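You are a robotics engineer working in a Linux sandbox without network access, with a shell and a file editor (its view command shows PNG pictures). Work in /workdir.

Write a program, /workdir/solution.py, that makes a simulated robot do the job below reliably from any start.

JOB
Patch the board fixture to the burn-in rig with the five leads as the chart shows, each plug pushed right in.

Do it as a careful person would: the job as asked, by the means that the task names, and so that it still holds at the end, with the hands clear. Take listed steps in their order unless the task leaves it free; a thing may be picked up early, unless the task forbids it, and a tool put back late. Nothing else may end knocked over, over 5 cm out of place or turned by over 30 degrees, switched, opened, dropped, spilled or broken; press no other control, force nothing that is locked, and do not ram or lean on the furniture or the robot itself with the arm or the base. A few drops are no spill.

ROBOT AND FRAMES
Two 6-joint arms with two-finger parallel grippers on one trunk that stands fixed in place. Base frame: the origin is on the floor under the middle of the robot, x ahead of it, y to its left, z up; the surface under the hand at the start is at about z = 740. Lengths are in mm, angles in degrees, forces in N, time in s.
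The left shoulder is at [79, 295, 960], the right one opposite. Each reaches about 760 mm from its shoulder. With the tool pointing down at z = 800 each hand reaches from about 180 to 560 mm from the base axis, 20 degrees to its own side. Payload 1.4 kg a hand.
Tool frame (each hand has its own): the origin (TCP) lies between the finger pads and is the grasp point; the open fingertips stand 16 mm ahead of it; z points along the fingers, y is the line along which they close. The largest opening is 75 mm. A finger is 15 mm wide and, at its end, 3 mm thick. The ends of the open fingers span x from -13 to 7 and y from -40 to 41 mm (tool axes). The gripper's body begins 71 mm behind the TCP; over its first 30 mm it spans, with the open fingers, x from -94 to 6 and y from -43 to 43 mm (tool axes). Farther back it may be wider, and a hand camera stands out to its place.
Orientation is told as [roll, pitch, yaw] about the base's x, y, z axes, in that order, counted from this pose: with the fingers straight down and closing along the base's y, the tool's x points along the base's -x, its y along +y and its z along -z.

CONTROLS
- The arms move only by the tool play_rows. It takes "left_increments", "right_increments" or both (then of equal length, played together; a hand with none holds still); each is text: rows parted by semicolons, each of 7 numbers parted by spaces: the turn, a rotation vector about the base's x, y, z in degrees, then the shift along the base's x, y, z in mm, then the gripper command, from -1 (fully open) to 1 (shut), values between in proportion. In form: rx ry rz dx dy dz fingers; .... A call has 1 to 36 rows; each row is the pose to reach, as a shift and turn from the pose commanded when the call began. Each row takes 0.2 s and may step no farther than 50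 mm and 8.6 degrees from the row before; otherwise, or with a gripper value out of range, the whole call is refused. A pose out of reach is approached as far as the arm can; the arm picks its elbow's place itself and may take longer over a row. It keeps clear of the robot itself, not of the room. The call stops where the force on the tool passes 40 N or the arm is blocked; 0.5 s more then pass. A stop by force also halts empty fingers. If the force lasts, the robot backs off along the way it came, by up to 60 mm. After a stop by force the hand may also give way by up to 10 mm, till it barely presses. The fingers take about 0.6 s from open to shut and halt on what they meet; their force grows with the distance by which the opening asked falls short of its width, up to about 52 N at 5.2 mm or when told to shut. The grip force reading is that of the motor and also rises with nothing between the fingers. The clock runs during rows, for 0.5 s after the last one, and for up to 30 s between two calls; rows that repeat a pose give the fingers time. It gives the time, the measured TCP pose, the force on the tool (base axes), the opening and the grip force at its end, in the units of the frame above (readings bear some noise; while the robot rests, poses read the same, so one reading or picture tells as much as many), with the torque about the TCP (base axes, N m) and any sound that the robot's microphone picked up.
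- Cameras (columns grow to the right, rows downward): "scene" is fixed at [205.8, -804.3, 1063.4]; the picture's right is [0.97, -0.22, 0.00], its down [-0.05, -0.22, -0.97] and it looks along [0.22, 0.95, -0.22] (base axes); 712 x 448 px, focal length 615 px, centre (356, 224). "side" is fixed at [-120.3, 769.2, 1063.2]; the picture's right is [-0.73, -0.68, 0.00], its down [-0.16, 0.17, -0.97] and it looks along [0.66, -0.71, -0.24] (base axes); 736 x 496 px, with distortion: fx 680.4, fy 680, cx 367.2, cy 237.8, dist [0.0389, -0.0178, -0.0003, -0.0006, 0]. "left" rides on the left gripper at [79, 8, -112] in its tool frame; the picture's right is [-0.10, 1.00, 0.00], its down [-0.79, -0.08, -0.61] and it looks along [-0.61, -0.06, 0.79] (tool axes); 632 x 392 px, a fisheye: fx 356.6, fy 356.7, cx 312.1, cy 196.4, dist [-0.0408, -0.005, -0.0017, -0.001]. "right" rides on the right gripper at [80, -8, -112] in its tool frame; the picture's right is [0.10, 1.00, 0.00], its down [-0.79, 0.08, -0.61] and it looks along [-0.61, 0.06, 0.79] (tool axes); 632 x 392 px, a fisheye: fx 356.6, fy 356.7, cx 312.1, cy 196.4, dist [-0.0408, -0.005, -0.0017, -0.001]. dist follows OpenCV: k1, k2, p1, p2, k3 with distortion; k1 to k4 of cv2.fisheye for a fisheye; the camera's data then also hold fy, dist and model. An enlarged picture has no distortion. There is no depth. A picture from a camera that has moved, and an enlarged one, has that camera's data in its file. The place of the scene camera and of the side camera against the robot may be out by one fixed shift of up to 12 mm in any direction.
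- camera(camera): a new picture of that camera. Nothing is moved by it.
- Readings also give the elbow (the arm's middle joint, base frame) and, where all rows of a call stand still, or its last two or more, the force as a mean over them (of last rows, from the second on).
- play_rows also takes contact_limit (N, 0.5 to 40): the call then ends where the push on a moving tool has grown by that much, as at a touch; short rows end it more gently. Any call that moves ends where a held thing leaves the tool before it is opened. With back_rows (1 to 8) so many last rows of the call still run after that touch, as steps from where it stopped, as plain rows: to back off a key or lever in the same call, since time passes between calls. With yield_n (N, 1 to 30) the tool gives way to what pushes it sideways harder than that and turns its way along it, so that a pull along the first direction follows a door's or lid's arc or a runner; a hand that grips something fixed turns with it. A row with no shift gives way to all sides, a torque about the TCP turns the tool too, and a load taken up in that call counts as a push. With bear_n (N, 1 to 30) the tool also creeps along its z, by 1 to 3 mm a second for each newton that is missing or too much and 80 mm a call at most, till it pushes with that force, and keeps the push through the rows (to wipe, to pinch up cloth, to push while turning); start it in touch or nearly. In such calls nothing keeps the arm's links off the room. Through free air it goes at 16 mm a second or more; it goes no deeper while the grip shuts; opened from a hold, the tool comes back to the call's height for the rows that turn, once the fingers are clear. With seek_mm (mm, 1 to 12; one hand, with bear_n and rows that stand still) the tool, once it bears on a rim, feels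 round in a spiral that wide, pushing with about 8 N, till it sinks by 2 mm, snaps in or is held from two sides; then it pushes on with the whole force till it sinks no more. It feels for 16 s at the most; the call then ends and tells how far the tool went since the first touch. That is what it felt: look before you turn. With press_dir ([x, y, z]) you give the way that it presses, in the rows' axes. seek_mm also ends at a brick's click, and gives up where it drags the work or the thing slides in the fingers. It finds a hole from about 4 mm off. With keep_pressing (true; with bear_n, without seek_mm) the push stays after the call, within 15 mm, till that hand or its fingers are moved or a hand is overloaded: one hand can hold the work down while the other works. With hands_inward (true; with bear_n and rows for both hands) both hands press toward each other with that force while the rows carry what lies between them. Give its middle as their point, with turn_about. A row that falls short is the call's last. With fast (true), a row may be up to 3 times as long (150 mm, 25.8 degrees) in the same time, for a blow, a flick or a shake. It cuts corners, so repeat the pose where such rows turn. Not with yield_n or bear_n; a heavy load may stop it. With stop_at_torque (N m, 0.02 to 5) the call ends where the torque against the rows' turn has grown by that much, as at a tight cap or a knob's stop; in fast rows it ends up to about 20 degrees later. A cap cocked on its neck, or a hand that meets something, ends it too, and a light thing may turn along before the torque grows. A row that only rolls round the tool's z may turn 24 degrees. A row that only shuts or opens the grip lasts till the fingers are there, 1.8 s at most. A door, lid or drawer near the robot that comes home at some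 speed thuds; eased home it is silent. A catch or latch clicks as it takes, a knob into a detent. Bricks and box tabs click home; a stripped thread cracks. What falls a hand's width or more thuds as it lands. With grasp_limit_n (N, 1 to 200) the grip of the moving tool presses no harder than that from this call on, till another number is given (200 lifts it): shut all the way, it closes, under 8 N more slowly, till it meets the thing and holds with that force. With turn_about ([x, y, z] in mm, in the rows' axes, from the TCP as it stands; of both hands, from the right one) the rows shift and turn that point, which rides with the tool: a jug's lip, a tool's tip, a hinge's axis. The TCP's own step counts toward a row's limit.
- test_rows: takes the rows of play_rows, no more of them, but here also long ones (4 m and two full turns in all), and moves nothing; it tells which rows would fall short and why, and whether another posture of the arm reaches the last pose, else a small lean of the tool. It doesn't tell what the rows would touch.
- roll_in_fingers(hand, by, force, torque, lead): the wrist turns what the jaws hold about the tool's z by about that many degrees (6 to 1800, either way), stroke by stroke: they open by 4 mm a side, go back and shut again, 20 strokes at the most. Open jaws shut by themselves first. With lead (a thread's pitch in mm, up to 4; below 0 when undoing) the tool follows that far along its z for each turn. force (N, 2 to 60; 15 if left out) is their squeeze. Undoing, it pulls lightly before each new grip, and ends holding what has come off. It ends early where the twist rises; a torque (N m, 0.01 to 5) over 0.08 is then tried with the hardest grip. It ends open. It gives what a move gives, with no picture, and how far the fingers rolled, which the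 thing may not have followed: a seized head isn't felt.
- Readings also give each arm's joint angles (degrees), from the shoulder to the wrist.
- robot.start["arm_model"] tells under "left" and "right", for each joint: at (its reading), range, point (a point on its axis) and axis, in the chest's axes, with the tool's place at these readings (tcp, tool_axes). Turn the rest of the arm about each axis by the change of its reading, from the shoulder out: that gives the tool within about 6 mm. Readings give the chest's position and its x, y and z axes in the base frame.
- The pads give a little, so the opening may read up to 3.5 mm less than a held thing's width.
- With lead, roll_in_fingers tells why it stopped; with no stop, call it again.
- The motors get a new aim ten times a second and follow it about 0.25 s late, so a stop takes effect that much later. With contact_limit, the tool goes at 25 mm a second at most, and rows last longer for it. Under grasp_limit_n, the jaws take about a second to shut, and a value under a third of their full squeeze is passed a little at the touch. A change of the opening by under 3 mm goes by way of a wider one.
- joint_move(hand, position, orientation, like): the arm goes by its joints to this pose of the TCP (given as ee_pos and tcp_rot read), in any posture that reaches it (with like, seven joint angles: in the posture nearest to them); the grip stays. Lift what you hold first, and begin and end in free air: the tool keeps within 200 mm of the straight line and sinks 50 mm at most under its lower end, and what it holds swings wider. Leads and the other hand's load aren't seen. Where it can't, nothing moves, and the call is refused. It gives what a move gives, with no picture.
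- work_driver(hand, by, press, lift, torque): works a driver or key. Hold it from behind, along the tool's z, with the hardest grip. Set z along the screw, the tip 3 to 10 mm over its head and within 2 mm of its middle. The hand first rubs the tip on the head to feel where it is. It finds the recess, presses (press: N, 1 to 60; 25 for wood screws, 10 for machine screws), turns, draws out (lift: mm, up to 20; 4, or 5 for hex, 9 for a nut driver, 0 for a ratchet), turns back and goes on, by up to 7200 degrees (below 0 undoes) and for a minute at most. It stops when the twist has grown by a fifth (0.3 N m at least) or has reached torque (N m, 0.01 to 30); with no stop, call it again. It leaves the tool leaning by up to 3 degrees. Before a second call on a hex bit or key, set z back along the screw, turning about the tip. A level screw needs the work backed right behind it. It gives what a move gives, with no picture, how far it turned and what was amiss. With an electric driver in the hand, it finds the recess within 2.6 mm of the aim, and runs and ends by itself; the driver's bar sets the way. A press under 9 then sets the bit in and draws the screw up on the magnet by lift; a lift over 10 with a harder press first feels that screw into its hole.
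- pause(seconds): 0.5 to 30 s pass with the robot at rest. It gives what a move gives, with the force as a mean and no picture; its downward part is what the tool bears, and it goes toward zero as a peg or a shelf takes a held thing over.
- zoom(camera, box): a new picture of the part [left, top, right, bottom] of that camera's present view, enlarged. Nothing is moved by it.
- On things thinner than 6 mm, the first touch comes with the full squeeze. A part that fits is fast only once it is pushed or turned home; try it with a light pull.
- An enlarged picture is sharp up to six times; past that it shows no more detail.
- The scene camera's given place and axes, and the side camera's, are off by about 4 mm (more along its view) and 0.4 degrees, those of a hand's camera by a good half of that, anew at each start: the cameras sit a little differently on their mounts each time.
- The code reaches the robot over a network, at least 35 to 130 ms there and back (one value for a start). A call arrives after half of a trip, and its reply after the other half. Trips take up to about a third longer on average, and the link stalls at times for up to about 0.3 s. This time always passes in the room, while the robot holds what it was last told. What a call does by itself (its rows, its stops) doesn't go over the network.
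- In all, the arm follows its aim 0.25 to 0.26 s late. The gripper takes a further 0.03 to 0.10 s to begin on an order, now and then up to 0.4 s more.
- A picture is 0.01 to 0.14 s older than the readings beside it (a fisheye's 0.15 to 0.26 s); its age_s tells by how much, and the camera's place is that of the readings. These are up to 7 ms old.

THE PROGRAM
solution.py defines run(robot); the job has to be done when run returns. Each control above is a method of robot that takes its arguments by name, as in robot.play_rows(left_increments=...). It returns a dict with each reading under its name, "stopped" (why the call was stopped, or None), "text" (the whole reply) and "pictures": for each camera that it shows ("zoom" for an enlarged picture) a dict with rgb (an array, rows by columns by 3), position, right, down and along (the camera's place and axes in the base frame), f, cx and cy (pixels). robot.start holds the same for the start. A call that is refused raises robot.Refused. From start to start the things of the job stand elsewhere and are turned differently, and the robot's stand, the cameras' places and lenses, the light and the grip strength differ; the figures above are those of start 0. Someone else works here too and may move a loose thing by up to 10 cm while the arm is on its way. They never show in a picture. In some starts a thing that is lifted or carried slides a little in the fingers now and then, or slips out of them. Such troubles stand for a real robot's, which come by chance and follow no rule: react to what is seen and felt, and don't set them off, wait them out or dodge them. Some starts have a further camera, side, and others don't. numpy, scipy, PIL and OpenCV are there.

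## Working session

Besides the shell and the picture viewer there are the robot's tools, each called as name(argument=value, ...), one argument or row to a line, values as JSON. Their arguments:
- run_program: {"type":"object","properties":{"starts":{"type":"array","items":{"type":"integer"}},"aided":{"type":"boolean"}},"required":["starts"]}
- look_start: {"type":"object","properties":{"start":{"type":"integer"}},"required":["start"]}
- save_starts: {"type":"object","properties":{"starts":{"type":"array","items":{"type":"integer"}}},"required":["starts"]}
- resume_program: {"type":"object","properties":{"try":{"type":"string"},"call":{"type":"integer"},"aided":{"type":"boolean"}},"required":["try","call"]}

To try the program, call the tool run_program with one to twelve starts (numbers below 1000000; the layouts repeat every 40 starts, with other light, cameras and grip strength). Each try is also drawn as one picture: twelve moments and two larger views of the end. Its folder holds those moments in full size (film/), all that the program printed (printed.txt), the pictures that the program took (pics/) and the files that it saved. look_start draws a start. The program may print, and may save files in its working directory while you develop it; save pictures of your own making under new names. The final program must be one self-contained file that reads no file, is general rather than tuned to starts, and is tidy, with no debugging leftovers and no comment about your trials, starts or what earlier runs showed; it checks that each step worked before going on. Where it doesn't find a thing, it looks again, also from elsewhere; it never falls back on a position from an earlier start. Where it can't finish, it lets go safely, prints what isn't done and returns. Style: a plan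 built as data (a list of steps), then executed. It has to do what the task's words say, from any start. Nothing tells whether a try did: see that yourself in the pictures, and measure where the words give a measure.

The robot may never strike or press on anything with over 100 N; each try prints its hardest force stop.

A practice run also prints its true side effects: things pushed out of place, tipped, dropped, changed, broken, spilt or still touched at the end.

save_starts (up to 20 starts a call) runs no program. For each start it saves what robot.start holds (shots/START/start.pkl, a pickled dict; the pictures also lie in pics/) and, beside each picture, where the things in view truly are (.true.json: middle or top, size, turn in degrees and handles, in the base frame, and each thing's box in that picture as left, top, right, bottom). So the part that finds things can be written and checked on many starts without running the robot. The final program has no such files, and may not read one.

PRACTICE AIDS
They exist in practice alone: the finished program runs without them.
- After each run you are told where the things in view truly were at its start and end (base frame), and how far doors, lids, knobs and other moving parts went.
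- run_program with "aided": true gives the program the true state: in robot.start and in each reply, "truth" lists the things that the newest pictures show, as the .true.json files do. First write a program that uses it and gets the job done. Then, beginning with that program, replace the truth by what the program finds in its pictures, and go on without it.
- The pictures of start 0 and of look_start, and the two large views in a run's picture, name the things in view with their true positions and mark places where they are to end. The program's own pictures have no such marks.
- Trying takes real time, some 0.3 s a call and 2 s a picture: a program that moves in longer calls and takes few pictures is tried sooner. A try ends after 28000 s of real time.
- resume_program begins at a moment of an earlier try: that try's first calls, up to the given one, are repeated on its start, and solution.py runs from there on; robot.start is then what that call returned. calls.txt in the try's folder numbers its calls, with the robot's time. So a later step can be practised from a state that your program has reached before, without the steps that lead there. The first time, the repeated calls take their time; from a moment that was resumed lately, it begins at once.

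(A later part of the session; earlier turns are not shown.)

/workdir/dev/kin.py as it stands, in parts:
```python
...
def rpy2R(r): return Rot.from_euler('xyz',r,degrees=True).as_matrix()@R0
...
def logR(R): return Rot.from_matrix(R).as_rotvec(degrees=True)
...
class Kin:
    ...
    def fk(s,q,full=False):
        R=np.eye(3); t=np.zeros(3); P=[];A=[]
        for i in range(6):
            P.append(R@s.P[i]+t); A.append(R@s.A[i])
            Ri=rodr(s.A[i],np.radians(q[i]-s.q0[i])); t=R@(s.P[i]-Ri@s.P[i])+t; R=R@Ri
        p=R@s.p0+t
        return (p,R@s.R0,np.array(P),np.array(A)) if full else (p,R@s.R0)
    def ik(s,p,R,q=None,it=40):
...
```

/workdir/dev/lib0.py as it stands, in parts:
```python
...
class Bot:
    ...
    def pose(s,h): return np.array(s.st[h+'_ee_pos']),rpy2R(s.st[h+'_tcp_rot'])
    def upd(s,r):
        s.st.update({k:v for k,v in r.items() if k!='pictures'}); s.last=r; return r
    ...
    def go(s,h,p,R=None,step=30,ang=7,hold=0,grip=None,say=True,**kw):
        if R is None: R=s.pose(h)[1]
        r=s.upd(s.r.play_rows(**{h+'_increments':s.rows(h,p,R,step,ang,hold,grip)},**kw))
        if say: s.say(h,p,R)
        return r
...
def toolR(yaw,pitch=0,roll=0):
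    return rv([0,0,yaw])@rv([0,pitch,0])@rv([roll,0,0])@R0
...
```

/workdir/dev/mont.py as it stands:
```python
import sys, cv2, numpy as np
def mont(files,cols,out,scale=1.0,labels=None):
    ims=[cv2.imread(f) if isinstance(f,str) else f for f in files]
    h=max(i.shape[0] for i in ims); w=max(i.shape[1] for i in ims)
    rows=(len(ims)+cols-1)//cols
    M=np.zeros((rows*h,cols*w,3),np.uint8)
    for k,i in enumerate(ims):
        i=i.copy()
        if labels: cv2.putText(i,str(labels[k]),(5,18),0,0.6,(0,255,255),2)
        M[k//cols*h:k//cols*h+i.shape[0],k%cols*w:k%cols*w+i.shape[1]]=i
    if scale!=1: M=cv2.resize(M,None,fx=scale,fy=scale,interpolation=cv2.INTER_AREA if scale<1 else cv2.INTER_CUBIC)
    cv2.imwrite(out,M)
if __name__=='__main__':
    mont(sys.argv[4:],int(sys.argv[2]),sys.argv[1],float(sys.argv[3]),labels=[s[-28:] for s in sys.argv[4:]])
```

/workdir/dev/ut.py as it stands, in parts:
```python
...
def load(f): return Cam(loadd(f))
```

```bash
cd /workdir/dev; cat > e3.py <<'E'
def run(robot):
    b=Bot(robot); b.grip={'left':1,'right':1}
    b.upd(robot.pause(seconds=0.5))
    b.go('right',[380,-30,1080],toolR(46,-70))
    R=toolR(-30,-53); S=np.array([503.7,175.3,795])
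    def tip():
        r=robot.zoom(camera='left',box=[262,60,362,160])
        T=[t for t in r['truth'] if t['name']=='red plug']; t=min(T,key=lambda t:t['centre'][2]); print('tip',np.array(t['centre'])-[0,0,26]-S,t['tilt'])
        return np.array(t['centre'])-[0,0,26]
    b.go('left',[400,130,900],R)
    b.go('left',S+[0,0,70],R)
    robot.camera(camera='left')
    for dz in (15,8,5):
        b.go('left',b.pose('left')[0]+S+[0,0,dz]-tip(),R)
    tip()
    robot.zoom(camera='scene',box=[330,160,450,280])
    robot.camera(camera='left')
    r=b.go('left',b.pose('left')[0]+[0,0,-25],b.pose('left')[1],step=3,contact_limit=4)
    tip()
    r=b.upd(robot.play_rows(left_increments='0 0 0 0 0 0 1;0 0 0 0 0 0 1',bear_n=15,seek_mm=4,press_dir=[0,0,-1])); print(r['text'])
    tip()
    robot.zoom(camera='scene',box=[330,160,450,280])
E
cd ..; cat dev/kin.py dev/lib0.py dev/e3.py > solution.py
```

```text
(no output)
```

resume_program(
  try="005_start0",
  call=48,
  aided=true,
)

```text
start 0: the program ran to its end; ended at 65 s after 19 calls; force stops 0; side effects: patch red lead a is still touched; patch red lead b is still touched; patch red lead is still touched; picture: runs/006_start0/film.png
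truly, at the start (base frame, mm): red lead middle [262.0, -232.0, 743.0]; red plug middle [327.0, -152.0, 746.0], turned -66.0 degrees; red plug middle [288.0, -132.0, 746.0], turned -58.0 degrees; black lead middle [560.0, 399.0, 743.0]; black plug middle [537.0, 298.0, 746.0], turned -119.0 degrees; black plug middle [497.0, 317.0, 746.0], turned -109.0 degrees; yellow lead middle [214.0, 323.0, 743.0]; yellow plug middle [278.0, 242.0, 746.0], turned -52.0 degrees; yellow plug middle [238.0, 222.0, 746.0], turned -113.0 degrees; blue lead middle [415.0, 331.0, 743.0]; blue plug middle [410.0, 228.0, 746.0], turned -99.0 degrees; blue plug middle [367.0, 239.0, 746.0], turned -132.0 degrees; white lead middle [466.0, -233.0, 743.0]; white plug middle [530.0, -151.0, 746.0], turned -85.0 degrees; white plug middle [491.0, -132.0, 746.0], turned -81.0 degrees
truly, at the end (base frame, mm): red lead middle [447.0, 66.0, 950.0]; red plug middle [376.0, -15.0, 1074.0], turned 46.0 degrees; red plug middle [528.0, 146.0, 820.0], turned 53.0 degrees; black lead middle [560.0, 399.0, 743.0]; black plug middle [537.0, 298.0, 746.0], turned -119.0 degrees; black plug middle [497.0, 317.0, 746.0], turned -109.0 degrees; yellow lead middle [214.0, 323.0, 743.0]; yellow plug middle [278.0, 242.0, 746.0], turned -52.0 degrees; yellow plug middle [238.0, 222.0, 746.0], turned -113.0 degrees; blue lead middle [415.0, 331.0, 743.0]; blue plug middle [410.0, 228.0, 746.0], turned -99.0 degrees; blue plug middle [367.0, 239.0, 746.0], turned -132.0 degrees; white lead middle [466.0, -233.0, 743.0]; white plug middle [530.0, -151.0, 746.0], turned -85.0 degrees; white plug middle [491.0, -132.0, 746.0], turned -81.0 degrees; patch chart middle [714.0, 32.0, 873.0], turned -77.0 degrees
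ight pos [ 379.   -26.7 1097.6] err [-1.   3.3 17.6] [ 2.7 -1.8 -1.7] F [-0.9, -0.2, 0.5] w 10.9 51.8 q [38.4, -15.1, 0.0, 120.2, 1.8, 84.0, -1.1] None []
t 38.7 left pos [395.3 129.1 885.3] err [ -4.7  -0.9 -14.7] [0.9 2.  0.7] F [-0.1, 0.3, -2.4] w 10.9 51.9 q [26.1, -0.6, 0.0, 141.5, -11.7, 87.4, -1.8] None []
t 40.0 left pos [499.6 172.2 876.6] err [-4.1 -3.1 11.6] [-0.5 -0.4 -0.6] F [-3.3, -1.7, 0.6] w 10.9 52.1 q [11.8, 17.2, 0.0, 124.8, -14.0, 74.8, -11.3] None []
tip [ 3.3 -8.3 47. ] 2
t 41.1 left pos [503.3 167.8 859.5] err [  7.  -12.7  14.9] [-1.6 -1.5 -2.6] F [-2.0, -2.5, 2.6] w 10.9 52.0 q [11.5, 20.8, 0.0, 125.9, -19.8, 72.4, -12.0] None []
tip [  6.3 -12.3  31. ] 2
t 41.9 left pos [500.  169.5 843.4] err [  3.  -10.6   6.9] [-1.6 -1.5 -2.8] F [-3.9, -4.7, 4.5] w 10.9 52.0 q [11.2, 22.9, 0.0, 127.8, -23.8, 72.0, -12.3] None []
tip [  2.3 -11.3  15. ] 2
t 42.7 left pos [500.7 170.6 839.1] err [  3.  -10.2   5.7] [-1.7 -1.8 -2.6] F [-3.4, -3.9, 6.5] w 10.9 51.7 q [11.1, 23.7, 0.0, 128.2, -25.2, 72.1, -12.3] None []
tip [  3.3 -11.3  12. ] 2
t 45.8 left pos [508.9 157.2 830.7] err [  8.2 -13.4  16.6] [-1.7 -2.8 -2.3] F [-1.2, -1.1, 2.0] w 10.9 52.5 q [11.8, 27.5, 0.0, 128.2, -32.2, 70.2, -12.2] stopped in row 9 (left hand): the force on the tool changed by as much as was asked; the commanded pose now lies on the row's line, as far along as the tool got [('stopped in row 9 (left hand)', "the force on the tool changed by as much as was asked; the commanded pose now lies on the row's line, as far along as the tool got")]
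tip [ 11.3 -22.3   2. ] 5
clock: 64.8
left_ee_pos: [517.4, 149.7, 823.9]
left_tcp_rot: [18.2, -71.7, -52.4]
left_ft_force: [2.6, -1.9, 6.2]
left_mean force: [-2.16, -1.33, 7.82]
left_wrist_torque: [-0.04, -0.13, 0.03]
left_width: 10.9
left_grasp_force: 51.7
left_joint angles: [12.6, 36.4, 0.0, 135.4, -63.3, 70.2, -12.3]
left_elbow: [232.1, 262.0, 1173.0]
right_ee_pos: [378.7, -24.5, 1071.6]
right_tcp_rot: [3.1, -69.4, 42.1]
right_ft_force: [0.3, 1.1, -1.5]
right_mean force: [1.04, 1.32, -1.28]
right_wrist_torque: [0.06, -0.03, 0.01]
right_width: 10.9
right_grasp_force: 52.3
right_joint angles: [38.4, -12.8, 0.0, 121.2, 2.3, 83.3, -1.3]
right_elbow: [30.2, -324.0, 1217.0]
left joints allow a turn about the tool's z of: [110.0, -130.0]
the left tool went since the first touch: [1.5, -0.1, -2.9]
chest position: [-0.3, -0.1, 959.9]
chest axes: [[1.0, 0.0, 0.0001], [0.0, 1.0, 0.0001], [-0.0001, -0.0001, 1.0]]
tip [ 24.3 -29.3  -1. ] 19
```

```bash
cd /workdir; d=$(ls -d runs/*|tail -1); cat $d/printed.txt | cut -c1-330; cd $d/pics;  python3 ../../../dev/mont.py ../../../dev/m1.png 4 0.7 *.png; cat ../calls.txt | tail -20 | tr '\n' ';'
```

```text
t 37.1 right pos [ 379.   -26.7 1097.6] err [-1.   3.3 17.6] [ 2.7 -1.8 -1.7] F [-0.9, -0.2, 0.5] w 10.9 51.8 q [38.4, -15.1, 0.0, 120.2, 1.8, 84.0, -1.1] None []
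t 38.7 left pos [395.3 129.1 885.3] err [ -4.7  -0.9 -14.7] [0.9 2.  0.7] F [-0.1, 0.3, -2.4] w 10.9 51.9 q [26.1, -0.6, 0.0, 141.5, -11.7, 87.4, -1.8] None []
t 40.0 left pos [499.6 172.2 876.6] err [-4.1 -3.1 11.6] [-0.5 -0.4 -0.6] F [-3.3, -1.7, 0.6] w 10.9 52.1 q [11.8, 17.2, 0.0, 124.8, -14.0, 74.8, -11.3] None []
tip [ 3.3 -8.3 47. ] 2
t 41.1 left pos [503.3 167.8 859.5] err [  7.  -12.7  14.9] [-1.6 -1.5 -2.6] F [-2.0, -2.5, 2.6] w 10.9 52.0 q [11.5, 20.8, 0.0, 125.9, -19.8, 72.4, -12.0] None []
tip [  6.3 -12.3  31. ] 2
t 41.9 left pos [500.  169.5 843.4] err [  3.  -10.6   6.9] [-1.6 -1.5 -2.8] F [-3.9, -4.7, 4.5] w 10.9 52.0 q [11.2, 22.9, 0.0, 127.8, -23.8, 72.0, -12.3] None []
tip [  2.3 -11.3  15. ] 2
t 42.7 left pos [500.7 170.6 839.1] err [  3.  -10.2   5.7] [-1.7 -1.8 -2.6] F [-3.4, -3.9, 6.5] w 10.9 51.7 q [11.1, 23.7, 0.0, 128.2, -25.2, 72.1, -12.3] None []
tip [  3.3 -11.3  12. ] 2
t 45.8 left pos [508.9 157.2 830.7] err [  8.2 -13.4  16.6] [-1.7 -2.8 -2.3] F [-1.2, -1.1, 2.0] w 10.9 52.5 q [11.8, 27.5, 0.0, 128.2, -32.2, 70.2, -12.2] stopped in row 9 (left hand): the force on the tool changed by as much as was asked; the commanded pose now lies on the row's line, as far along as the tool got [('stopped in
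tip [ 11.3 -22.3   2. ] 5
clock: 64.8
left_ee_pos: [517.4, 149.7, 823.9]
left_tcp_rot: [18.2, -71.7, -52.4]
left_ft_force: [2.6, -1.9, 6.2]
left_mean force: [-2.16, -1.33, 7.82]
left_wrist_torque: [-0.04, -0.13, 0.03]
left_width: 10.9
left_grasp_force: 51.7
left_joint angles: [12.6, 36.4, 0.0, 135.4, -63.3, 70.2, -12.3]
left_elbow: [232.1, 262.0, 1173.0]
right_ee_pos: [378.7, -24.5, 1071.6]
right_tcp_rot: [3.1, -69.4, 42.1]
right_ft_force: [0.3, 1.1, -1.5]
right_mean force: [1.04, 1.32, -1.28]
right_wrist_torque: [0.06, -0.03, 0.01]
right_width: 10.9
right_grasp_force: 52.3
right_joint angles: [38.4, -12.8, 0.0, 121.2, 2.3, 83.3, -1.3]
right_elbow: [30.2, -324.0, 1217.0]
left joints allow a turn about the tool's z of: [110.0, -130.0]
the left tool went since the first touch: [1.5, -0.1, -2.9]
chest position: [-0.3, -0.1, 959.9]
chest axes: [[1.0, 0.0, 0.0001], [0.0, 1.0, 0.0001], [-0.0001, -0.0001, 1.0]]
tip [ 24.3 -29.3  -1. ] 19
48 34.5 s camera;49 35.6 s pause;50 37.1 s play_rows;51 38.7 s play_rows;52 40.0 s play_rows;53 40.1 s camera;54 40.1 s zoom;55 41.1 s play_rows;56 41.1 s zoom;57 41.9 s play_rows;58 42.0 s zoom;59 42.7 s play_rows;60 42.8 s zoom;61 42.8 s zoom;62 42.9 s camera;63 45.8 s play_rows;64 45.8 s zoom;65 64.8 s play_rows;66 64.8 s zoom;67 64.9 s zoom;
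```

View /workdir/dev/m1.png

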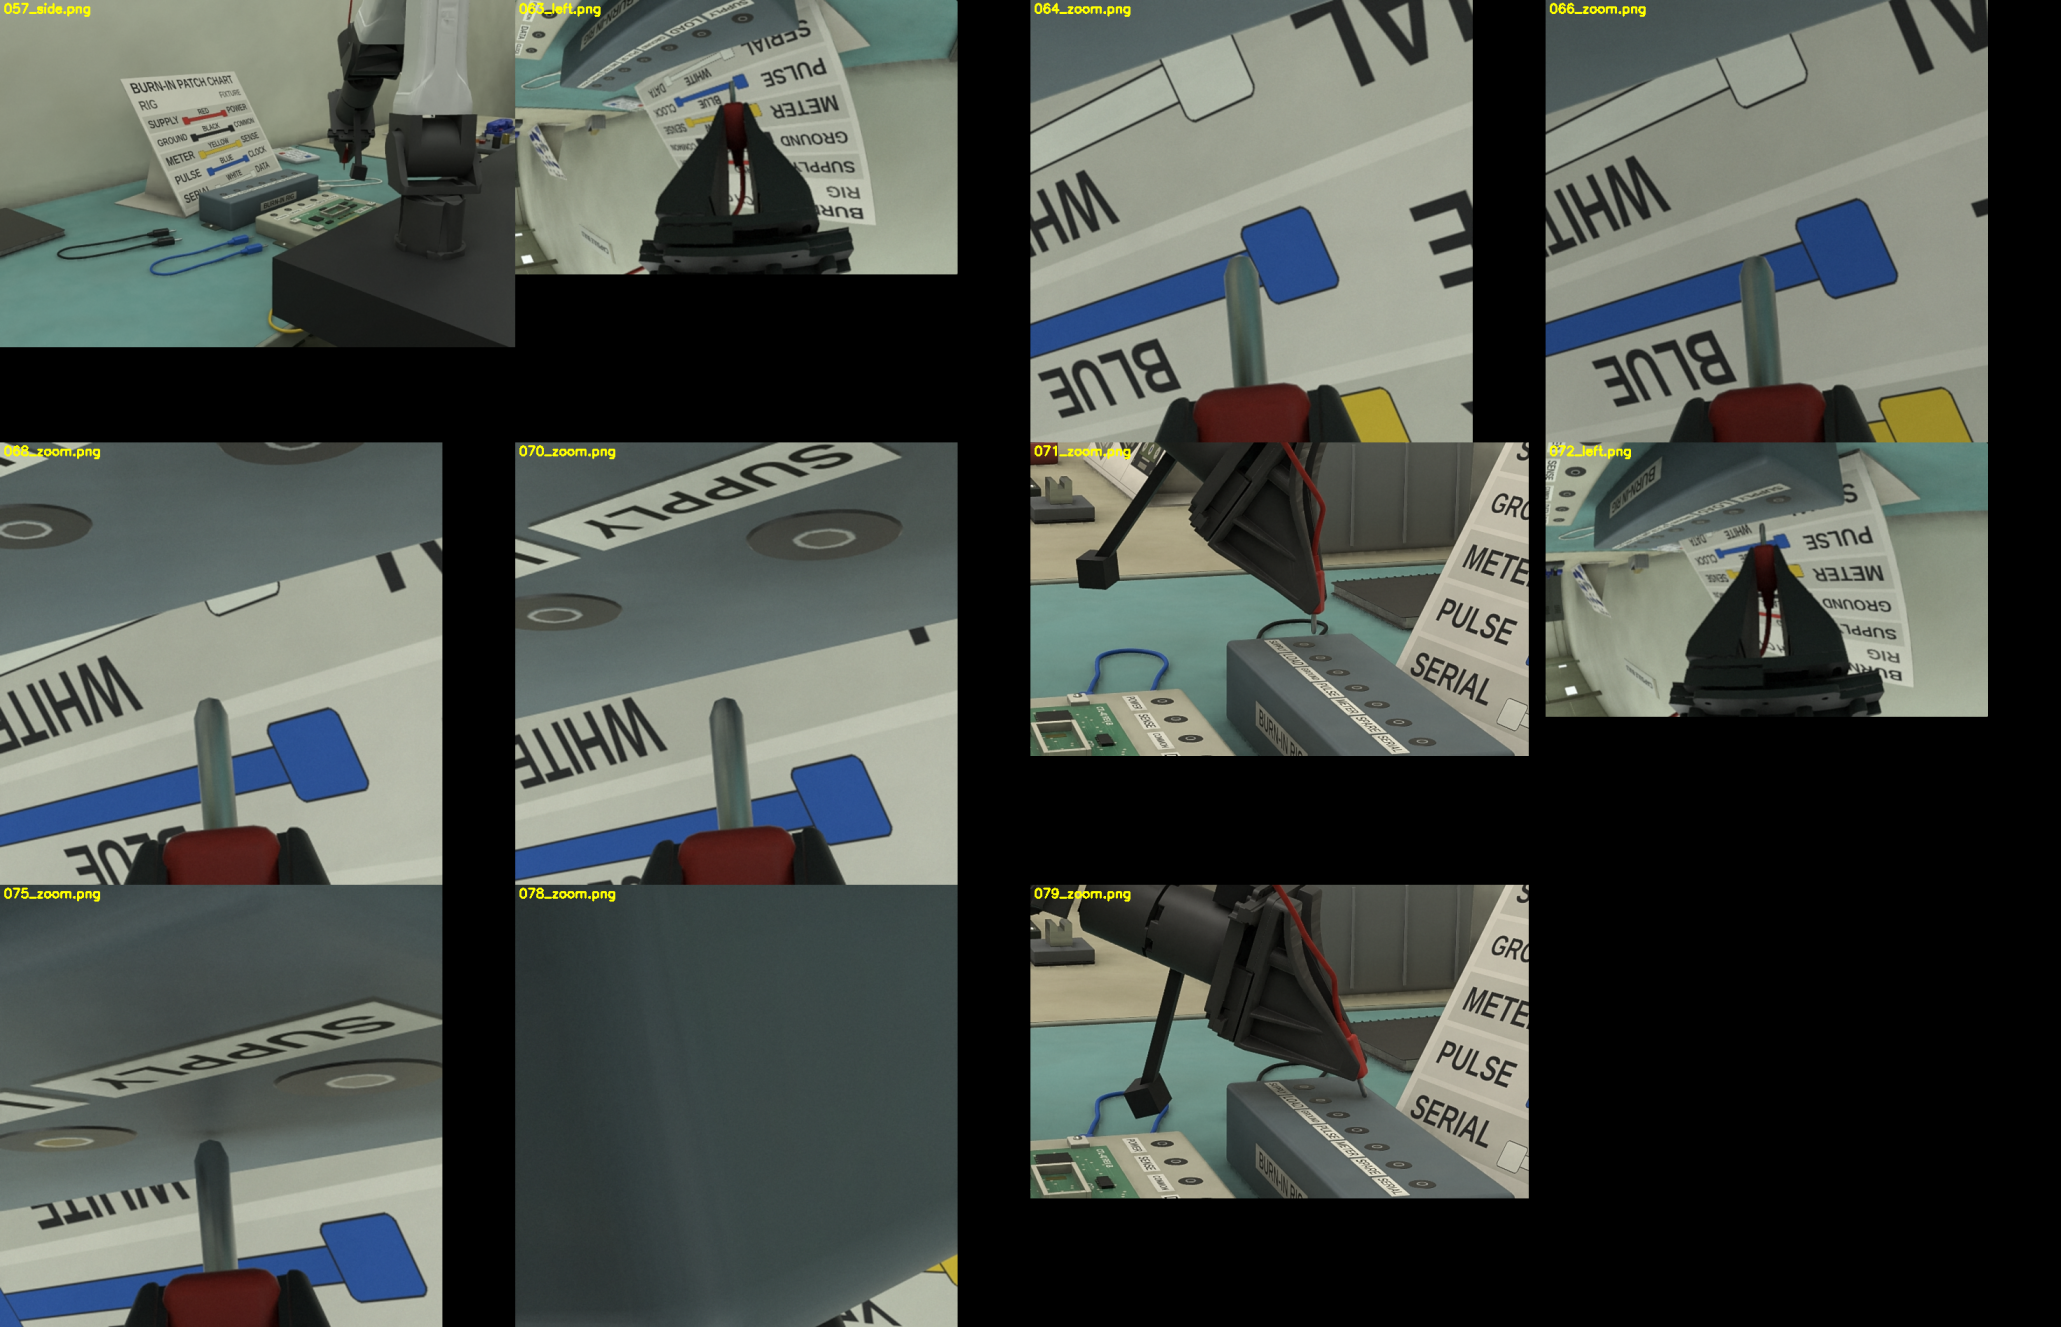

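```bash
cd /workdir/dev; cat > e4.py <<'E'
import pickle
def run(robot):
    rng=np.random.default_rng(1)
    H=('left','right'); K={h:Kin(robot.start,h) for h in H}
    cmd={h:(np.array(robot.start[h+'_ee_pos']),rpy2R(robot.start[h+'_tcp_rot'])) for h in H}
    qc={h:K[h].ik(*cmd[h])[0] for h in H}
    log=[]
    def move(qs,n=None,hold=0):
        if n is None: n=int(max(1,max(np.abs(qs[h]-qc[h]).max() for h in H)//3+1))
        a={}
        for h in H:
            rows=[]
            for f in list(np.arange(1,n+1)/n)+[1]*hold:
                p,R=K[h].fk(qc[h]+f*(qs[h]-qc[h])); rows.append(' '.join('%.3f'%v for v in (*logR(R@cmd[h][1].T),*(p-cmd[h][0]),1)))
            a[h+'_increments']=';'.join(rows); cmd[h]=(p,R); qc[h]=qs[h].copy()
        r=robot.play_rows(**a); r.pop('pictures'); log.append(({h:qc[h].copy() for h in H},r,n))
        if r['stopped'] or 'reach' in r['text']: print(r['text'])
    for P,yaw,pit in (((450,150,900),-20,-53),((520,170,870),-30,-53),((380,250,850),40,-5),((330,200,1150),-30,-85)):
        q0={'left':K['left'].ik(np.array(P),toolR(yaw,pit))[0],'right':K['right'].ik(np.array(P)*[1,-1,1],toolR(-yaw,pit))[0]}
        move(q0); move(q0,1)
        for amp,cnt in ((3,10),(1,10)):
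            for i in range(cnt):
                move({h:q0[h]+rng.uniform(-1,1,6)*amp*np.array([.4,.4,.4,1.5,1.5,1.5]) for h in H},n=int(rng.integers(3,5)))
        for sg in (1,-1):
            for i in range(10):
                move({h:qc[h]+sg*np.array([.1,.1,.1,.4,.4,.4]) for h in H},n=1)
    pickle.dump((robot.start['arm_model'],{k:v for k,v in robot.start.items() if k!='pictures'},log),open('log.pkl','wb'))
E
cd ..; cat dev/kin.py dev/lib0.py dev/e4.py > solution.py
```

```text
(no output)
```

run_program(
  starts=[1,6,11],
)

```text
start 1: the program ran to its end; ended at 198 s after 168 calls; force stops 0; side effects: none; picture: runs/007_start1/film.png
truly, at the start (base frame, mm): red lead middle [396.0, -381.0, 743.0]; red plug middle [439.0, -287.0, 746.0], turned -52.0 degrees; red plug middle [396.0, -278.0, 746.0], turned -44.0 degrees; black lead middle [600.0, 230.0, 743.0]; black plug middle [612.0, 127.0, 746.0], turned -99.0 degrees; black plug middle [568.0, 132.0, 746.0], turned -90.0 degrees; yellow lead middle [305.0, 237.0, 743.0]; yellow plug middle [351.0, 144.0, 746.0], turned -51.0 degrees; yellow plug middle [308.0, 134.0, 746.0], turned -80.0 degrees; blue lead middle [468.0, 248.0, 743.0]; blue plug middle [514.0, 155.0, 746.0], turned -69.0 degrees; blue plug middle [471.0, 144.0, 746.0], turned -103.0 degrees; white lead middle [496.0, -428.0, 743.0]; white plug middle [540.0, -334.0, 746.0], turned -72.0 degrees; white plug middle [497.0, -325.0, 746.0], turned -68.0 degrees
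truly, at the end (base frame, mm): red lead middle [396.0, -381.0, 743.0]; red plug middle [439.0, -287.0, 746.0], turned -52.0 degrees; red plug middle [396.0, -278.0, 746.0], turned -44.0 degrees; black lead middle [600.0, 230.0, 743.0]; black plug middle [612.0, 127.0, 746.0], turned -99.0 degrees; black plug middle [568.0, 132.0, 746.0], turned -90.0 degrees; yellow lead middle [305.0, 237.0, 743.0]; yellow plug middle [351.0, 144.0, 746.0], turned -51.0 degrees; yellow plug middle [308.0, 134.0, 746.0], turned -80.0 degrees; blue lead middle [468.0, 248.0, 743.0]; blue plug middle [514.0, 155.0, 746.0], turned -69.0 degrees; blue plug middle [471.0, 144.0, 746.0], turned -103.0 degrees; white lead middle [496.0, -428.0, 743.0]; white plug middle [540.0, -334.0, 746.0], turned -72.0 degrees; white plug middle [497.0, -325.0, 746.0], turned -68.0 degrees

start 6: the program ran to its end; ended at 191 s after 168 calls; force stops 0; side effects: none; picture: runs/007_start6/film.png
truly, at the start (base frame, mm): red lead middle [397.0, -377.0, 743.0]; red plug middle [419.0, -275.0, 746.0], turned -39.0 degrees; red plug middle [375.0, -275.0, 746.0], turned -32.0 degrees; black lead middle [515.0, 218.0, 743.0]; black plug middle [590.0, 146.0, 746.0], turned -53.0 degrees; black plug middle [553.0, 121.0, 746.0], turned -58.0 degrees; yellow lead middle [384.0, 330.0, 744.0]; yellow plug middle [361.0, 221.0, 746.0], turned 5.0 degrees; yellow plug middle [321.0, 258.0, 746.0], turned -28.0 degrees; blue lead middle [416.0, 329.0, 744.0]; blue plug middle [462.0, 238.0, 746.0], turned -151.0 degrees; blue plug middle [424.0, 226.0, 746.0], turned -78.0 degrees; white lead middle [507.0, -332.0, 743.0]; white plug middle [534.0, -231.0, 746.0], turned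 -62.0 degrees; white plug middle [490.0, -229.0, 746.0], turned -58.0 degrees; patch chart middle [690.0, -135.0, 873.0], turned -93.0 degrees
truly, at the end (base frame, mm): red lead middle [397.0, -377.0, 743.0]; red plug middle [419.0, -275.0, 746.0], turned -39.0 degrees; red plug middle [375.0, -275.0, 746.0], turned -32.0 degrees; black lead middle [515.0, 218.0, 743.0]; black plug middle [590.0, 146.0, 746.0], turned -53.0 degrees; black plug middle [553.0, 121.0, 746.0], turned -58.0 degrees; yellow lead middle [384.0, 330.0, 744.0]; yellow plug middle [361.0, 221.0, 746.0], turned 5.0 degrees; yellow plug middle [321.0, 258.0, 746.0], turned -28.0 degrees; blue lead middle [416.0, 329.0, 744.0]; blue plug middle [462.0, 238.0, 746.0], turned -151.0 degrees; blue plug middle [424.0, 226.0, 746.0], turned -78.0 degrees; white lead middle [507.0, -332.0, 743.0]; white plug middle [534.0, -231.0, 746.0], turned -62.0 degrees; white plug middle [490.0, -229.0, 746.0], turned -58.0 degrees

start 11: the program ran to its end; ended at 194 s after 168 calls; force stops 0; side effects: none; picture: runs/007_start11/film.png
truly, at the start (base frame, mm): red lead middle [297.0, -218.0, 743.0]; red plug middle [308.0, -115.0, 746.0], turned -33.0 degrees; red plug middle [264.0, -119.0, 746.0], turned -26.0 degrees; black lead middle [533.0, 408.0, 743.0]; black plug middle [532.0, 304.0, 746.0], turned -106.0 degrees; black plug middle [489.0, 314.0, 746.0], turned -97.0 degrees; yellow lead middle [295.0, 387.0, 743.0]; yellow plug middle [297.0, 284.0, 746.0], turned -76.0 degrees; yellow plug middle [254.0, 292.0, 746.0], turned -105.0 degrees; blue lead middle [442.0, 383.0, 743.0]; blue plug middle [448.0, 280.0, 746.0], turned -93.0 degrees; blue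 plug middle [404.0, 287.0, 746.0], turned -126.0 degrees; white lead middle [483.0, -258.0, 743.0]; white plug middle [532.0, -167.0, 746.0], turned -75.0 degrees; white plug middle [489.0, -155.0, 746.0], turned -71.0 degrees
truly, at the end (base frame, mm): red lead middle [297.0, -218.0, 743.0]; red plug middle [308.0, -115.0, 746.0], turned -33.0 degrees; red plug middle [264.0, -119.0, 746.0], turned -26.0 degrees; black lead middle [533.0, 408.0, 743.0]; black plug middle [532.0, 304.0, 746.0], turned -106.0 degrees; black plug middle [489.0, 314.0, 746.0], turned -97.0 degrees; yellow lead middle [295.0, 387.0, 743.0]; yellow plug middle [297.0, 284.0, 746.0], turned -76.0 degrees; yellow plug middle [254.0, 292.0, 746.0], turned -105.0 degrees; blue lead middle [442.0, 383.0, 743.0]; blue plug middle [448.0, 280.0, 746.0], turned -93.0 degrees; blue plug middle [404.0, 287.0, 746.0], turned -126.0 degrees; white lead middle [483.0, -258.0, 743.0]; white plug middle [532.0, -167.0, 746.0], turned -75.0 degrees; white plug middle [489.0, -155.0, 746.0], turned -71.0 degrees
```

```bash
cd /workdir; ls runs/*/log.pkl; ls runs/00[789]*
```

```text
runs/007_start1/log.pkl
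runs/007_start11/log.pkl
runs/007_start6/log.pkl
runs/007_start1:
calls.txt
film
film.png
log.pkl
pics
printed.txt
solution.py

runs/007_start11:
calls.txt
film
film.png
log.pkl
pics
printed.txt
solution.py

runs/007_start6:
calls.txt
film
film.png
log.pkl
pics
printed.txt
solution.py
```

```bash
cd /workdir/dev; python3 -c "import matplotlib; print(matplotlib.__version__)"; cat > plot.py <<'E'
import cv2,numpy as np
def panel(series,w=640,h=220,title='',xy=False):
    im=np.full((h,w,3),255,np.uint8); cols=[(200,0,0),(0,0,220),(0,150,0),(0,150,200),(150,0,150),(80,80,80)]
    S=[(np.arange(len(s)),np.asarray(s)) if not xy else (np.asarray(s[0]),np.asarray(s[1])) for s in series]
    X=np.concatenate([s[0] for s in S]);Y=np.concatenate([s[1] for s in S])
    x0,x1,y0,y1=X.min(),X.max()+1e-9,Y.min(),Y.max()+1e-9
    f=lambda x,y:(int(40+(x-x0)/(x1-x0)*(w-50)),int(h-15-(y-y0)/(y1-y0)*(h-35)))
    if y0<0<y1: cv2.line(im,f(x0,0),f(x1,0),(200,200,200))
    if x0<0<x1: cv2.line(im,f(0,y0),f(0,y1),(200,200,200))
    for (x,y),c in zip(S,cols):
        for i in range(len(x)):
            cv2.circle(im,f(x[i],y[i]),2,c,-1)
            if i and not xy: cv2.line(im,f(x[i-1],y[i-1]),f(x[i],y[i]),c)
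    cv2.putText(im,f'{title}  x[{x0:.1f},{x1:.1f}]',(60,12),0,.4,(0,0,0)); cv2.putText(im,f'{y1:.2f}',(0,24),0,.4,(0,0,0)); cv2.putText(im,f'{y0:.2f}',(0,h-12),0,.4,(0,0,0))
    return im
E
python3 - <<'E'
import pickle
from kin import *
from plot import *
from mont import mont
np.set_printoptions(precision=2,suppress=True,linewidth=200)
ims=[]
_,st,log=pickle.load(open('../runs/007_start1/log.pkl','rb'))
h='left';K=Kin(st,h)
qc=np.array([l[0][h] for l in log]); qr=np.array([l[1][h+'_joint angles'] for l in log])[:,Kin.J]
q=np.array([K.ik(np.array(l[1][h+'_ee_pos']),rpy2R(l[1][h+'_tcp_rot']),qq)[0] for l,qq in zip(log,qr)])
print((q-qr).mean(0),(q-qr).std(0))
tau=[]
for l,qq in zip(log,q):
    p,R,P,A=K.fk(qq,True); tau.append(np.cross(A,p-P)@np.array(l[1][h+'_ft_force'])/1000+A@np.array(l[1][h+'_wrist_torque']))
tau=np.array(tau); e=qc-q; dq=np.diff(q,axis=0,prepend=q[:1])
for j in range(6):
    ims+=[panel([e[:,j]],title=f'j{j+1} cmd-meas',w=900),panel([(np.clip(dq[:,j],-2,2),e[:,j])],xy=True,title='e vs dq',w=450),panel([(e[:,j],tau[:,j])],xy=True,title='tau vs e',w=450)]
cv2.imwrite('m1.png',np.vstack([np.hstack(ims[3*j:3*j+3]) for j in range(6)]))
E
```

```text
[-0.03 -0.04  0.05 -0.02 -0.   -0.  ] [0.05 0.05 0.06 0.06 0.07 0.04]Traceback (most recent call last):
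  File "<string>", line 1, in <module>
    import matplotlib; print(matplotlib.__version__)
    ^^^^^^^^^^^^^^^^^
ModuleNotFoundError: No module named 'matplotlib'
```

View /workdir/dev/m1.png

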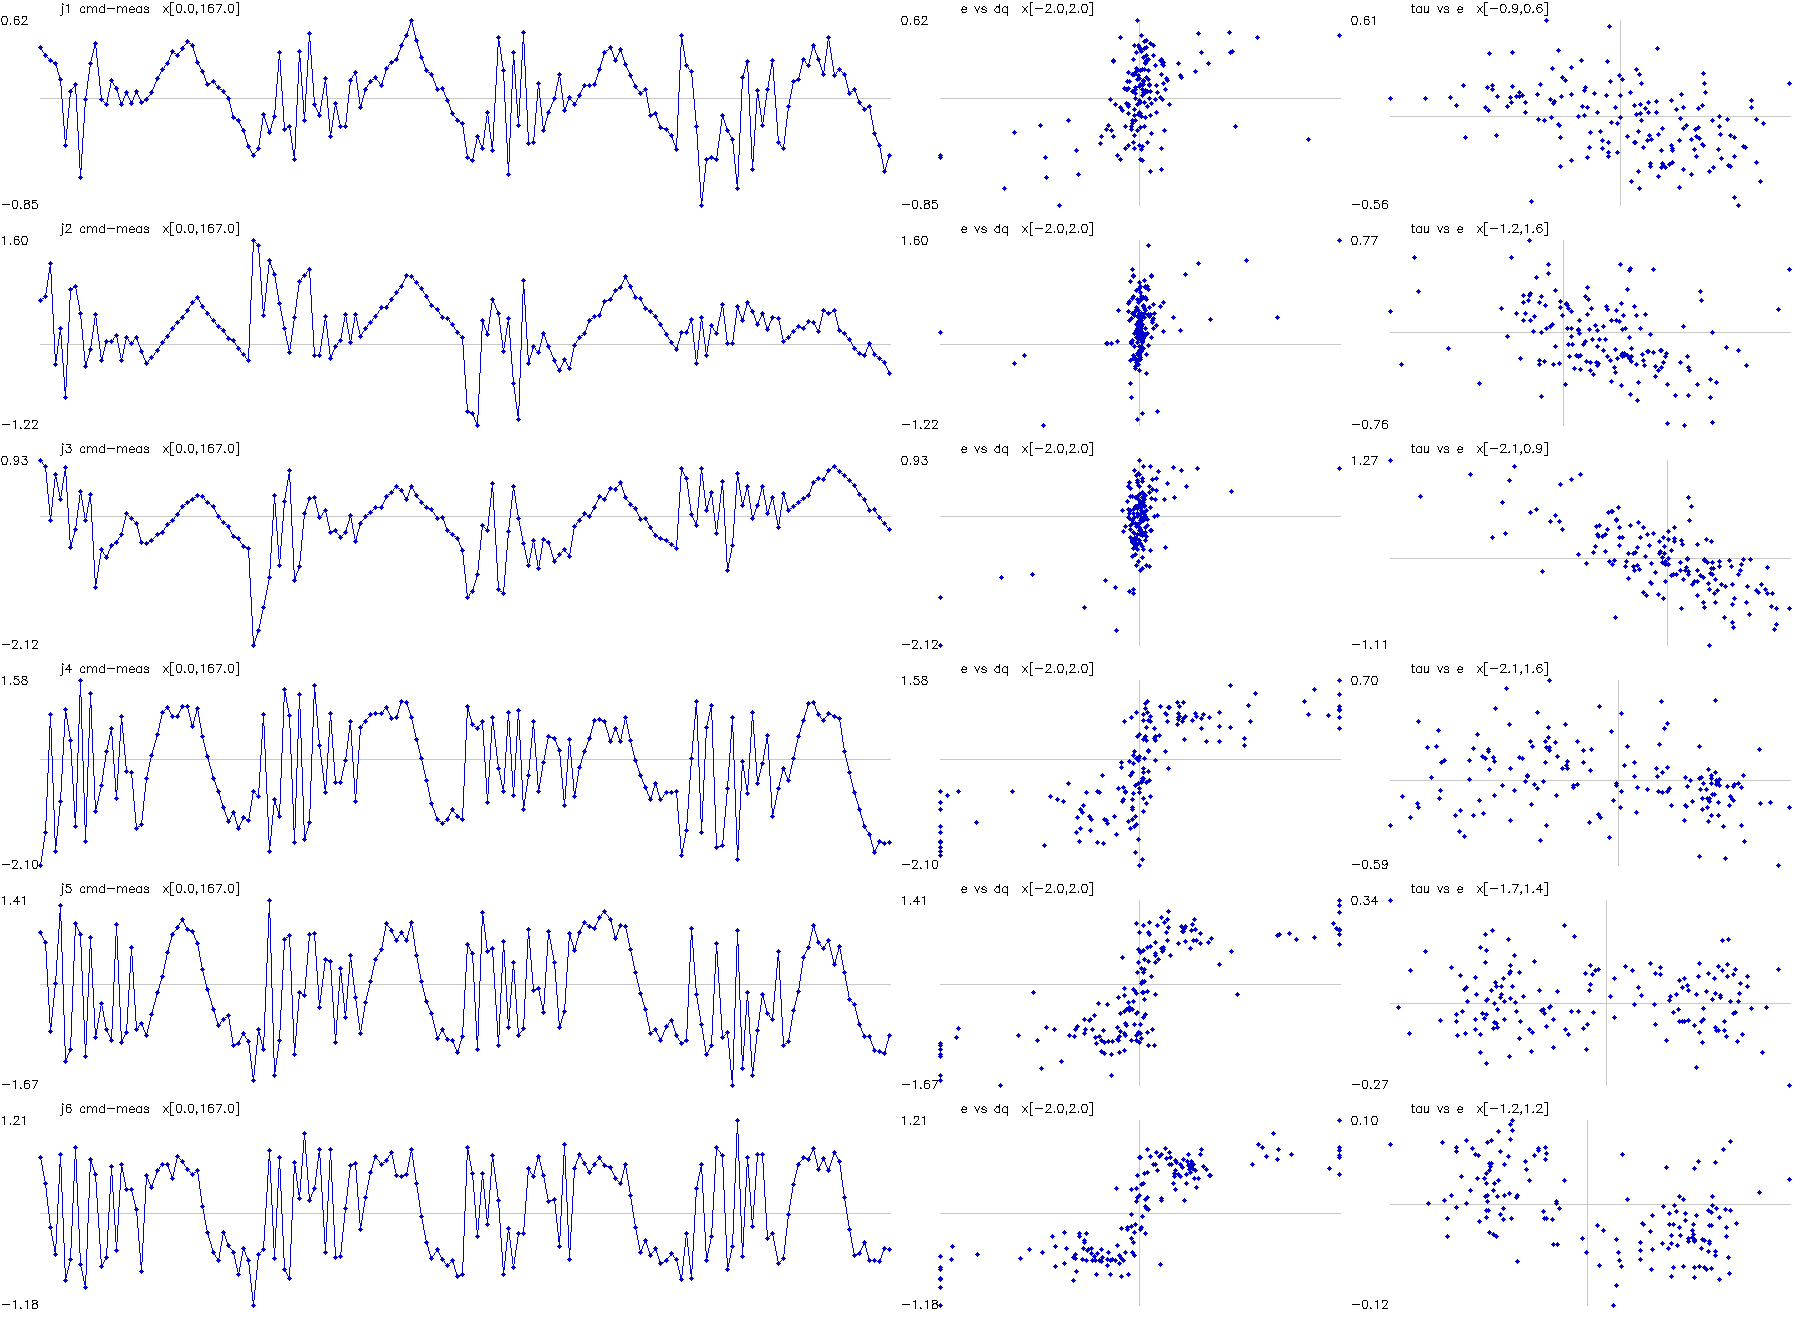

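```bash
cd /workdir/dev; cat > e4.py <<'E'
import pickle
def run(robot):
    rng=np.random.default_rng(1)
    H=('left','right'); K={h:Kin(robot.start,h) for h in H}
    cmd={h:(np.array(robot.start[h+'_ee_pos']),rpy2R(robot.start[h+'_tcp_rot'])) for h in H}
    qc={h:K[h].ik(*cmd[h])[0] for h in H}
    log=[]
    def move(qs,n=None,extra=(),tag=''):
        if n is None: n=int(max(1,max(np.abs(qs[h]-qc[h]).max() for h in H)//3+1))
        a={}
        for h in H:
            rows=[]
            for q in [qc[h]+f*(qs[h]-qc[h]) for f in np.arange(1,n+1)/n]+[qs[h]+e for e in extra]:
                p,R=K[h].fk(q); rows.append(' '.join('%.3f'%v for v in (*logR(R@cmd[h][1].T),*(p-cmd[h][0]),1)))
            a[h+'_increments']=';'.join(rows); cmd[h]=(p,R); qc[h]=qs[h].copy()
        r=robot.play_rows(**a); r.pop('pictures'); log.append(({h:qc[h].copy() for h in H},r,tag))
        if r['stopped'] or 'reach' in r['text']: print(r['text'])
        return r
    D=np.array([.55,1.0,-.9,1.1,1.0,.8])*np.array([1,1,-1,1,1,1])
    pats={'a':[D*a*(-1)**i for i,a in enumerate(np.linspace(1.8,0.7,8))]+[D*0],
          'b':[D*a*(-1)**i for i,a in enumerate(np.linspace(1.5,0.6,6)) for _ in (0,1)]+[D*0],
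          'c':[D*a*(-1)**i for i,a in enumerate(np.linspace(2.2,0.5,16))]+[D*0]}
    q0={'left':K['left'].ik(np.array([500,170,880]),toolR(-30,-53))[0],'right':K['right'].ik(np.array([420,-170,880]),toolR(10,-53))[0]}
    move(q0)
    for t,pt in pats.items():
        for i in range(12):
            move({h:q0[h]+rng.uniform(-1,1,6)*np.array([.6,.6,.6,1.5,1.5,1.5]) for h in H},n=1,extra=pt,tag=t)
    # press
    move({'left':K['left'].ik(np.array([430,430,860]),toolR(10,-35))[0],'right':K['right'].ik(np.array([430,-480,860]),toolR(-10,-35))[0]})
    q1={'left':K['left'].ik(np.array([430,430,752]),toolR(10,-35))[0],'right':K['right'].ik(np.array([430,-480,752]),toolR(-10,-35))[0]}
    move(q1)
    KP=np.array([80,80,80,5,5,5.])
    for F in ([0,0,-2],[0,0,-5],[0,0,-10],[0,0,-15],[0,0,-20],[0,5,-20],[0,-5,-20],[5,0,-20],[-5,0,-20],[0,0,-10],[0,0,0]):
        qs={}
        for h in H:
            p,R,P,A=K[h].fk(q1[h],True); tip=p+R@[0,0,14]
            qs[h]=q1[h]+np.degrees(np.cross(A,tip-P)@F/1000/KP)
        r=move(qs,extra=[D*0]*4,tag='p'); print(F,[(r[h+'_ee_pos'],r[h+'_tcp_rot'],r[h+'_mean force'],r[h+'_wrist_torque']) for h in H])
    pickle.dump((robot.start['arm_model'],{k:v for k,v in robot.start.items() if k!='pictures'},log),open('log.pkl','wb'))
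E
cd ..; cat dev/kin.py dev/lib0.py dev/e4.py > solution.py
```

```text
(no output)
```

run_program(
  starts=[2,12],
)

```text
start 2: the program crashed; ended at 8 s after 2 calls; force stops 0; side effects: none; picture: runs/008_start2/film.png
truly, at the start (base frame, mm): red lead middle [291.0, -307.0, 743.0]; red plug middle [323.0, -208.0, 746.0], turned -45.0 degrees; red plug middle [279.0, -204.0, 746.0], turned -37.0 degrees; black lead middle [490.0, 273.0, 743.0]; black plug middle [525.0, 176.0, 746.0], turned -86.0 degrees; black plug middle [482.0, 170.0, 746.0], turned -76.0 degrees; yellow lead middle [285.0, 255.0, 743.0]; yellow plug middle [265.0, 153.0, 746.0], turned -89.0 degrees; yellow plug middle [224.0, 171.0, 746.0], turned -118.0 degrees; blue lead middle [400.0, 275.0, 743.0]; blue plug middle [425.0, 174.0, 746.0], turned -81.0 degrees; blue plug middle [381.0, 173.0, 746.0], turned -115.0 degrees; white lead middle [495.0, -377.0, 743.0]; white plug middle [485.0, -274.0, 746.0], turned -41.0 degrees; white plug middle [443.0, -287.0, 746.0], turned -37.0 degrees
truly, at the end (base frame, mm): red lead middle [291.0, -307.0, 743.0]; red plug middle [323.0, -208.0, 746.0], turned -45.0 degrees; red plug middle [279.0, -204.0, 746.0], turned -37.0 degrees; black lead middle [490.0, 273.0, 743.0]; black plug middle [525.0, 176.0, 746.0], turned -86.0 degrees; black plug middle [482.0, 170.0, 746.0], turned -76.0 degrees; yellow lead middle [285.0, 255.0, 743.0]; yellow plug middle [265.0, 153.0, 746.0], turned -89.0 degrees; yellow plug middle [224.0, 171.0, 746.0], turned -118.0 degrees; blue lead middle [400.0, 275.0, 743.0]; blue plug middle [425.0, 174.0, 746.0], turned -81.0 degrees; blue plug middle [381.0, 173.0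, 746.0], turned -115.0 degrees; white lead middle [495.0, -377.0, 743.0]; white plug middle [485.0, -274.0, 746.0], turned -41.0 degrees; white plug middle [443.0, -287.0, 746.0], turned -37.0 degrees; patch chart middle [691.0, -96.0, 873.0], turned -108.0 degrees
Traceback (most recent call last):
  File "solution.py", line 88, in run
    move({h:q0[h]+rng.uniform(-1,1,6)*np.array([.6,.6,.6,1.5,1.5,1.5]) for h in H},n=1,extra=pt,tag=t)
    ~~~~^^^^^^^^^^^^^^^^^^^^^^^^^^^^^^^^^^^^^^^^^^^^^^^^^^^^^^^^^^^^^^^^^^^^^^^^^^^^^^^^^^^^^^^^^^^^^^
  File "solution.py", line 77, in move
    r=robot.play_rows(**a); r.pop('pictures'); log.append(({h:qc[h].copy() for h in H},r,tag))
Refused: row 3 steps farther than a row can; nothing moved

start 12: the program crashed; ended at 8 s after 2 calls; force stops 0; side effects: none; picture: runs/008_start12/film.png
truly, at the start (base frame, mm): red lead middle [302.0, -260.0, 743.0]; red plug middle [304.0, -156.0, 746.0], turned -28.0 degrees; red plug middle [261.0, -165.0, 746.0], turned -21.0 degrees; black lead middle [523.0, 321.0, 743.0]; black plug middle [556.0, 223.0, 746.0], turned -87.0 degrees; black plug middle [512.0, 217.0, 746.0], turned -78.0 degrees; yellow lead middle [251.0, 289.0, 743.0]; yellow plug middle [311.0, 204.0, 746.0], turned -42.0 degrees; yellow plug middle [270.0, 187.0, 746.0], turned -71.0 degrees; blue lead middle [435.0, 302.0, 743.0]; blue plug middle [430.0, 198.0, 746.0], turned -98.0 degrees; blue plug middle [388.0, 210.0, 746.0], turned -132.0 degrees; white lead middle [385.0, -274.0, 743.0]; white plug middle [426.0, -179.0, 746.0], turned -70.0 degrees; white plug middle [383.0, -170.0, 746.0], turned -66.0 degrees
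truly, at the end (base frame, mm): red lead middle [302.0, -260.0, 743.0]; red plug middle [304.0, -156.0, 746.0], turned -28.0 degrees; red plug middle [261.0, -165.0, 746.0], turned -21.0 degrees; black lead middle [523.0, 321.0, 743.0]; black plug middle [556.0, 223.0, 746.0], turned -87.0 degrees; black plug middle [512.0, 217.0, 746.0], turned -78.0 degrees; yellow lead middle [251.0, 289.0, 743.0]; yellow plug middle [311.0, 204.0, 746.0], turned -42.0 degrees; yellow plug middle [270.0, 187.0, 746.0], turned -71.0 degrees; blue lead middle [435.0, 302.0, 743.0]; blue plug middle [430.0, 198.0, 746.0], turned -98.0 degrees; blue plug middle [388.0, 210.0, 746.0], turned -132.0 degrees; white lead middle [385.0, -274.0, 743.0]; white plug middle [426.0, -179.0, 746.0], turned -70.0 degrees; white plug middle [383.0, -170.0, 746.0], turned -66.0 degrees; patch chart middle [685.0, 47.0, 873.0], turned -89.0 degrees
Traceback (most recent call last):
  File "solution.py", line 88, in run
    move({h:q0[h]+rng.uniform(-1,1,6)*np.array([.6,.6,.6,1.5,1.5,1.5]) for h in H},n=1,extra=pt,tag=t)
    ~~~~^^^^^^^^^^^^^^^^^^^^^^^^^^^^^^^^^^^^^^^^^^^^^^^^^^^^^^^^^^^^^^^^^^^^^^^^^^^^^^^^^^^^^^^^^^^^^^
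  File "solution.py", line 77, in move
    r=robot.play_rows(**a); r.pop('pictures'); log.append(({h:qc[h].copy() for h in H},r,tag))
Refused: row 3 steps farther than a row can; nothing moved
```

```bash
cd /workdir/dev; cat ../runs/008_start2/printed.txt; python3 - <<'E'
import pickle,glob
from kin import *
np.set_printoptions(precision=2,suppress=True,linewidth=200)
for f in sorted(glob.glob('../runs/007*/log.pkl')):
  _,st,log=pickle.load(open(f,'rb'))
  for h in ('left','right'):
    qc=np.array([l[0][h] for l in log]); q=np.array([l[1][h+'_joint angles'] for l in log])[:,Kin.J]
    e=qc-q; dq=np.diff(q,axis=0,prepend=q[:1])
    print(f[8:20],h,np.array([np.median(e[dq[:,j]>.29,j]) for j in range(6)]),np.array([np.median(e[dq[:,j]<-.29,j]) for j in range(6)]))
for f in sorted(glob.glob('../runs/008*/log.pkl')):
  _,st,log=pickle.load(open(f,'rb'))
  for h in ('left','right'):
    K=Kin(st,h)
    for t in 'abc':
        L=[l for l in log if l[2]==t]
        qc=np.array([l[0][h] for l in L]); q=np.array([l[1][h+'_joint angles'] for l in L])[:,Kin.J]
        d=np.array([np.array(l[1][h+'_ee_pos'])-K.fk(l[0][h])[0] for l in L])
        print(h,t,(qc-q).mean(0),(qc-q).std(0),d.mean(0),d.std(0))
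    L=[l for l in log if l[2]=='p']
    qc=np.array([l[0][h] for l in L]); q=np.array([l[1][h+'_joint angles'] for l in L])[:,Kin.J]; tau=[]
    for l,qq in zip(L,q):
        p,R,P,A=K.fk(qq,True); tau.append(np.cross(A,p-P)@np.array(l[1][h+'_mean force'])/1000+A@np.array(l[1][h+'_wrist_torque']))
    tau=np.array(tau); e=np.radians(qc-q)
    print('K',np.array([-np.polyfit(e[:,j],tau[:,j],1)[0] for j in range(6)]))
E
```

```text
Traceback (most recent call last):
  File "solution.py", line 88, in run
    move({h:q0[h]+rng.uniform(-1,1,6)*np.array([.6,.6,.6,1.5,1.5,1.5]) for h in H},n=1,extra=pt,tag=t)
    ~~~~^^^^^^^^^^^^^^^^^^^^^^^^^^^^^^^^^^^^^^^^^^^^^^^^^^^^^^^^^^^^^^^^^^^^^^^^^^^^^^^^^^^^^^^^^^^^^^
  File "solution.py", line 77, in move
    r=robot.play_rows(**a); r.pop('pictures'); log.append(({h:qc[h].copy() for h in H},r,tag))
Refused: row 3 steps farther than a row can; nothing moved
007_start1/l left [0.14 0.48 0.83 0.8  0.86 0.64] [-0.37 -0.   -1.14 -1.16 -0.9  -0.56]
007_start1/l right [0.11 0.38 0.82 1.01 0.68 0.81] [-0.37 -0.42 -1.1  -1.29 -0.76 -0.76]
007_start11/ left [0.24 0.72 0.95 0.89 0.77 0.82] [-0.31 -0.22 -1.37 -1.11 -0.79 -0.69]
007_start11/ right [0.43 0.28 0.58 1.02 0.64 0.71] [-0.33 -0.47 -0.82 -1.24 -0.67 -0.59]
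007_start6/l left [0.19 0.9  0.66 0.88 0.61 0.54] [-0.33 -0.2  -1.08 -1.06 -0.7  -0.66]
007_start6/l right [0.01 0.67 1.16 0.75 0.59 0.72] [-0.44 -0.16 -1.4  -0.95 -0.83 -0.78]
```

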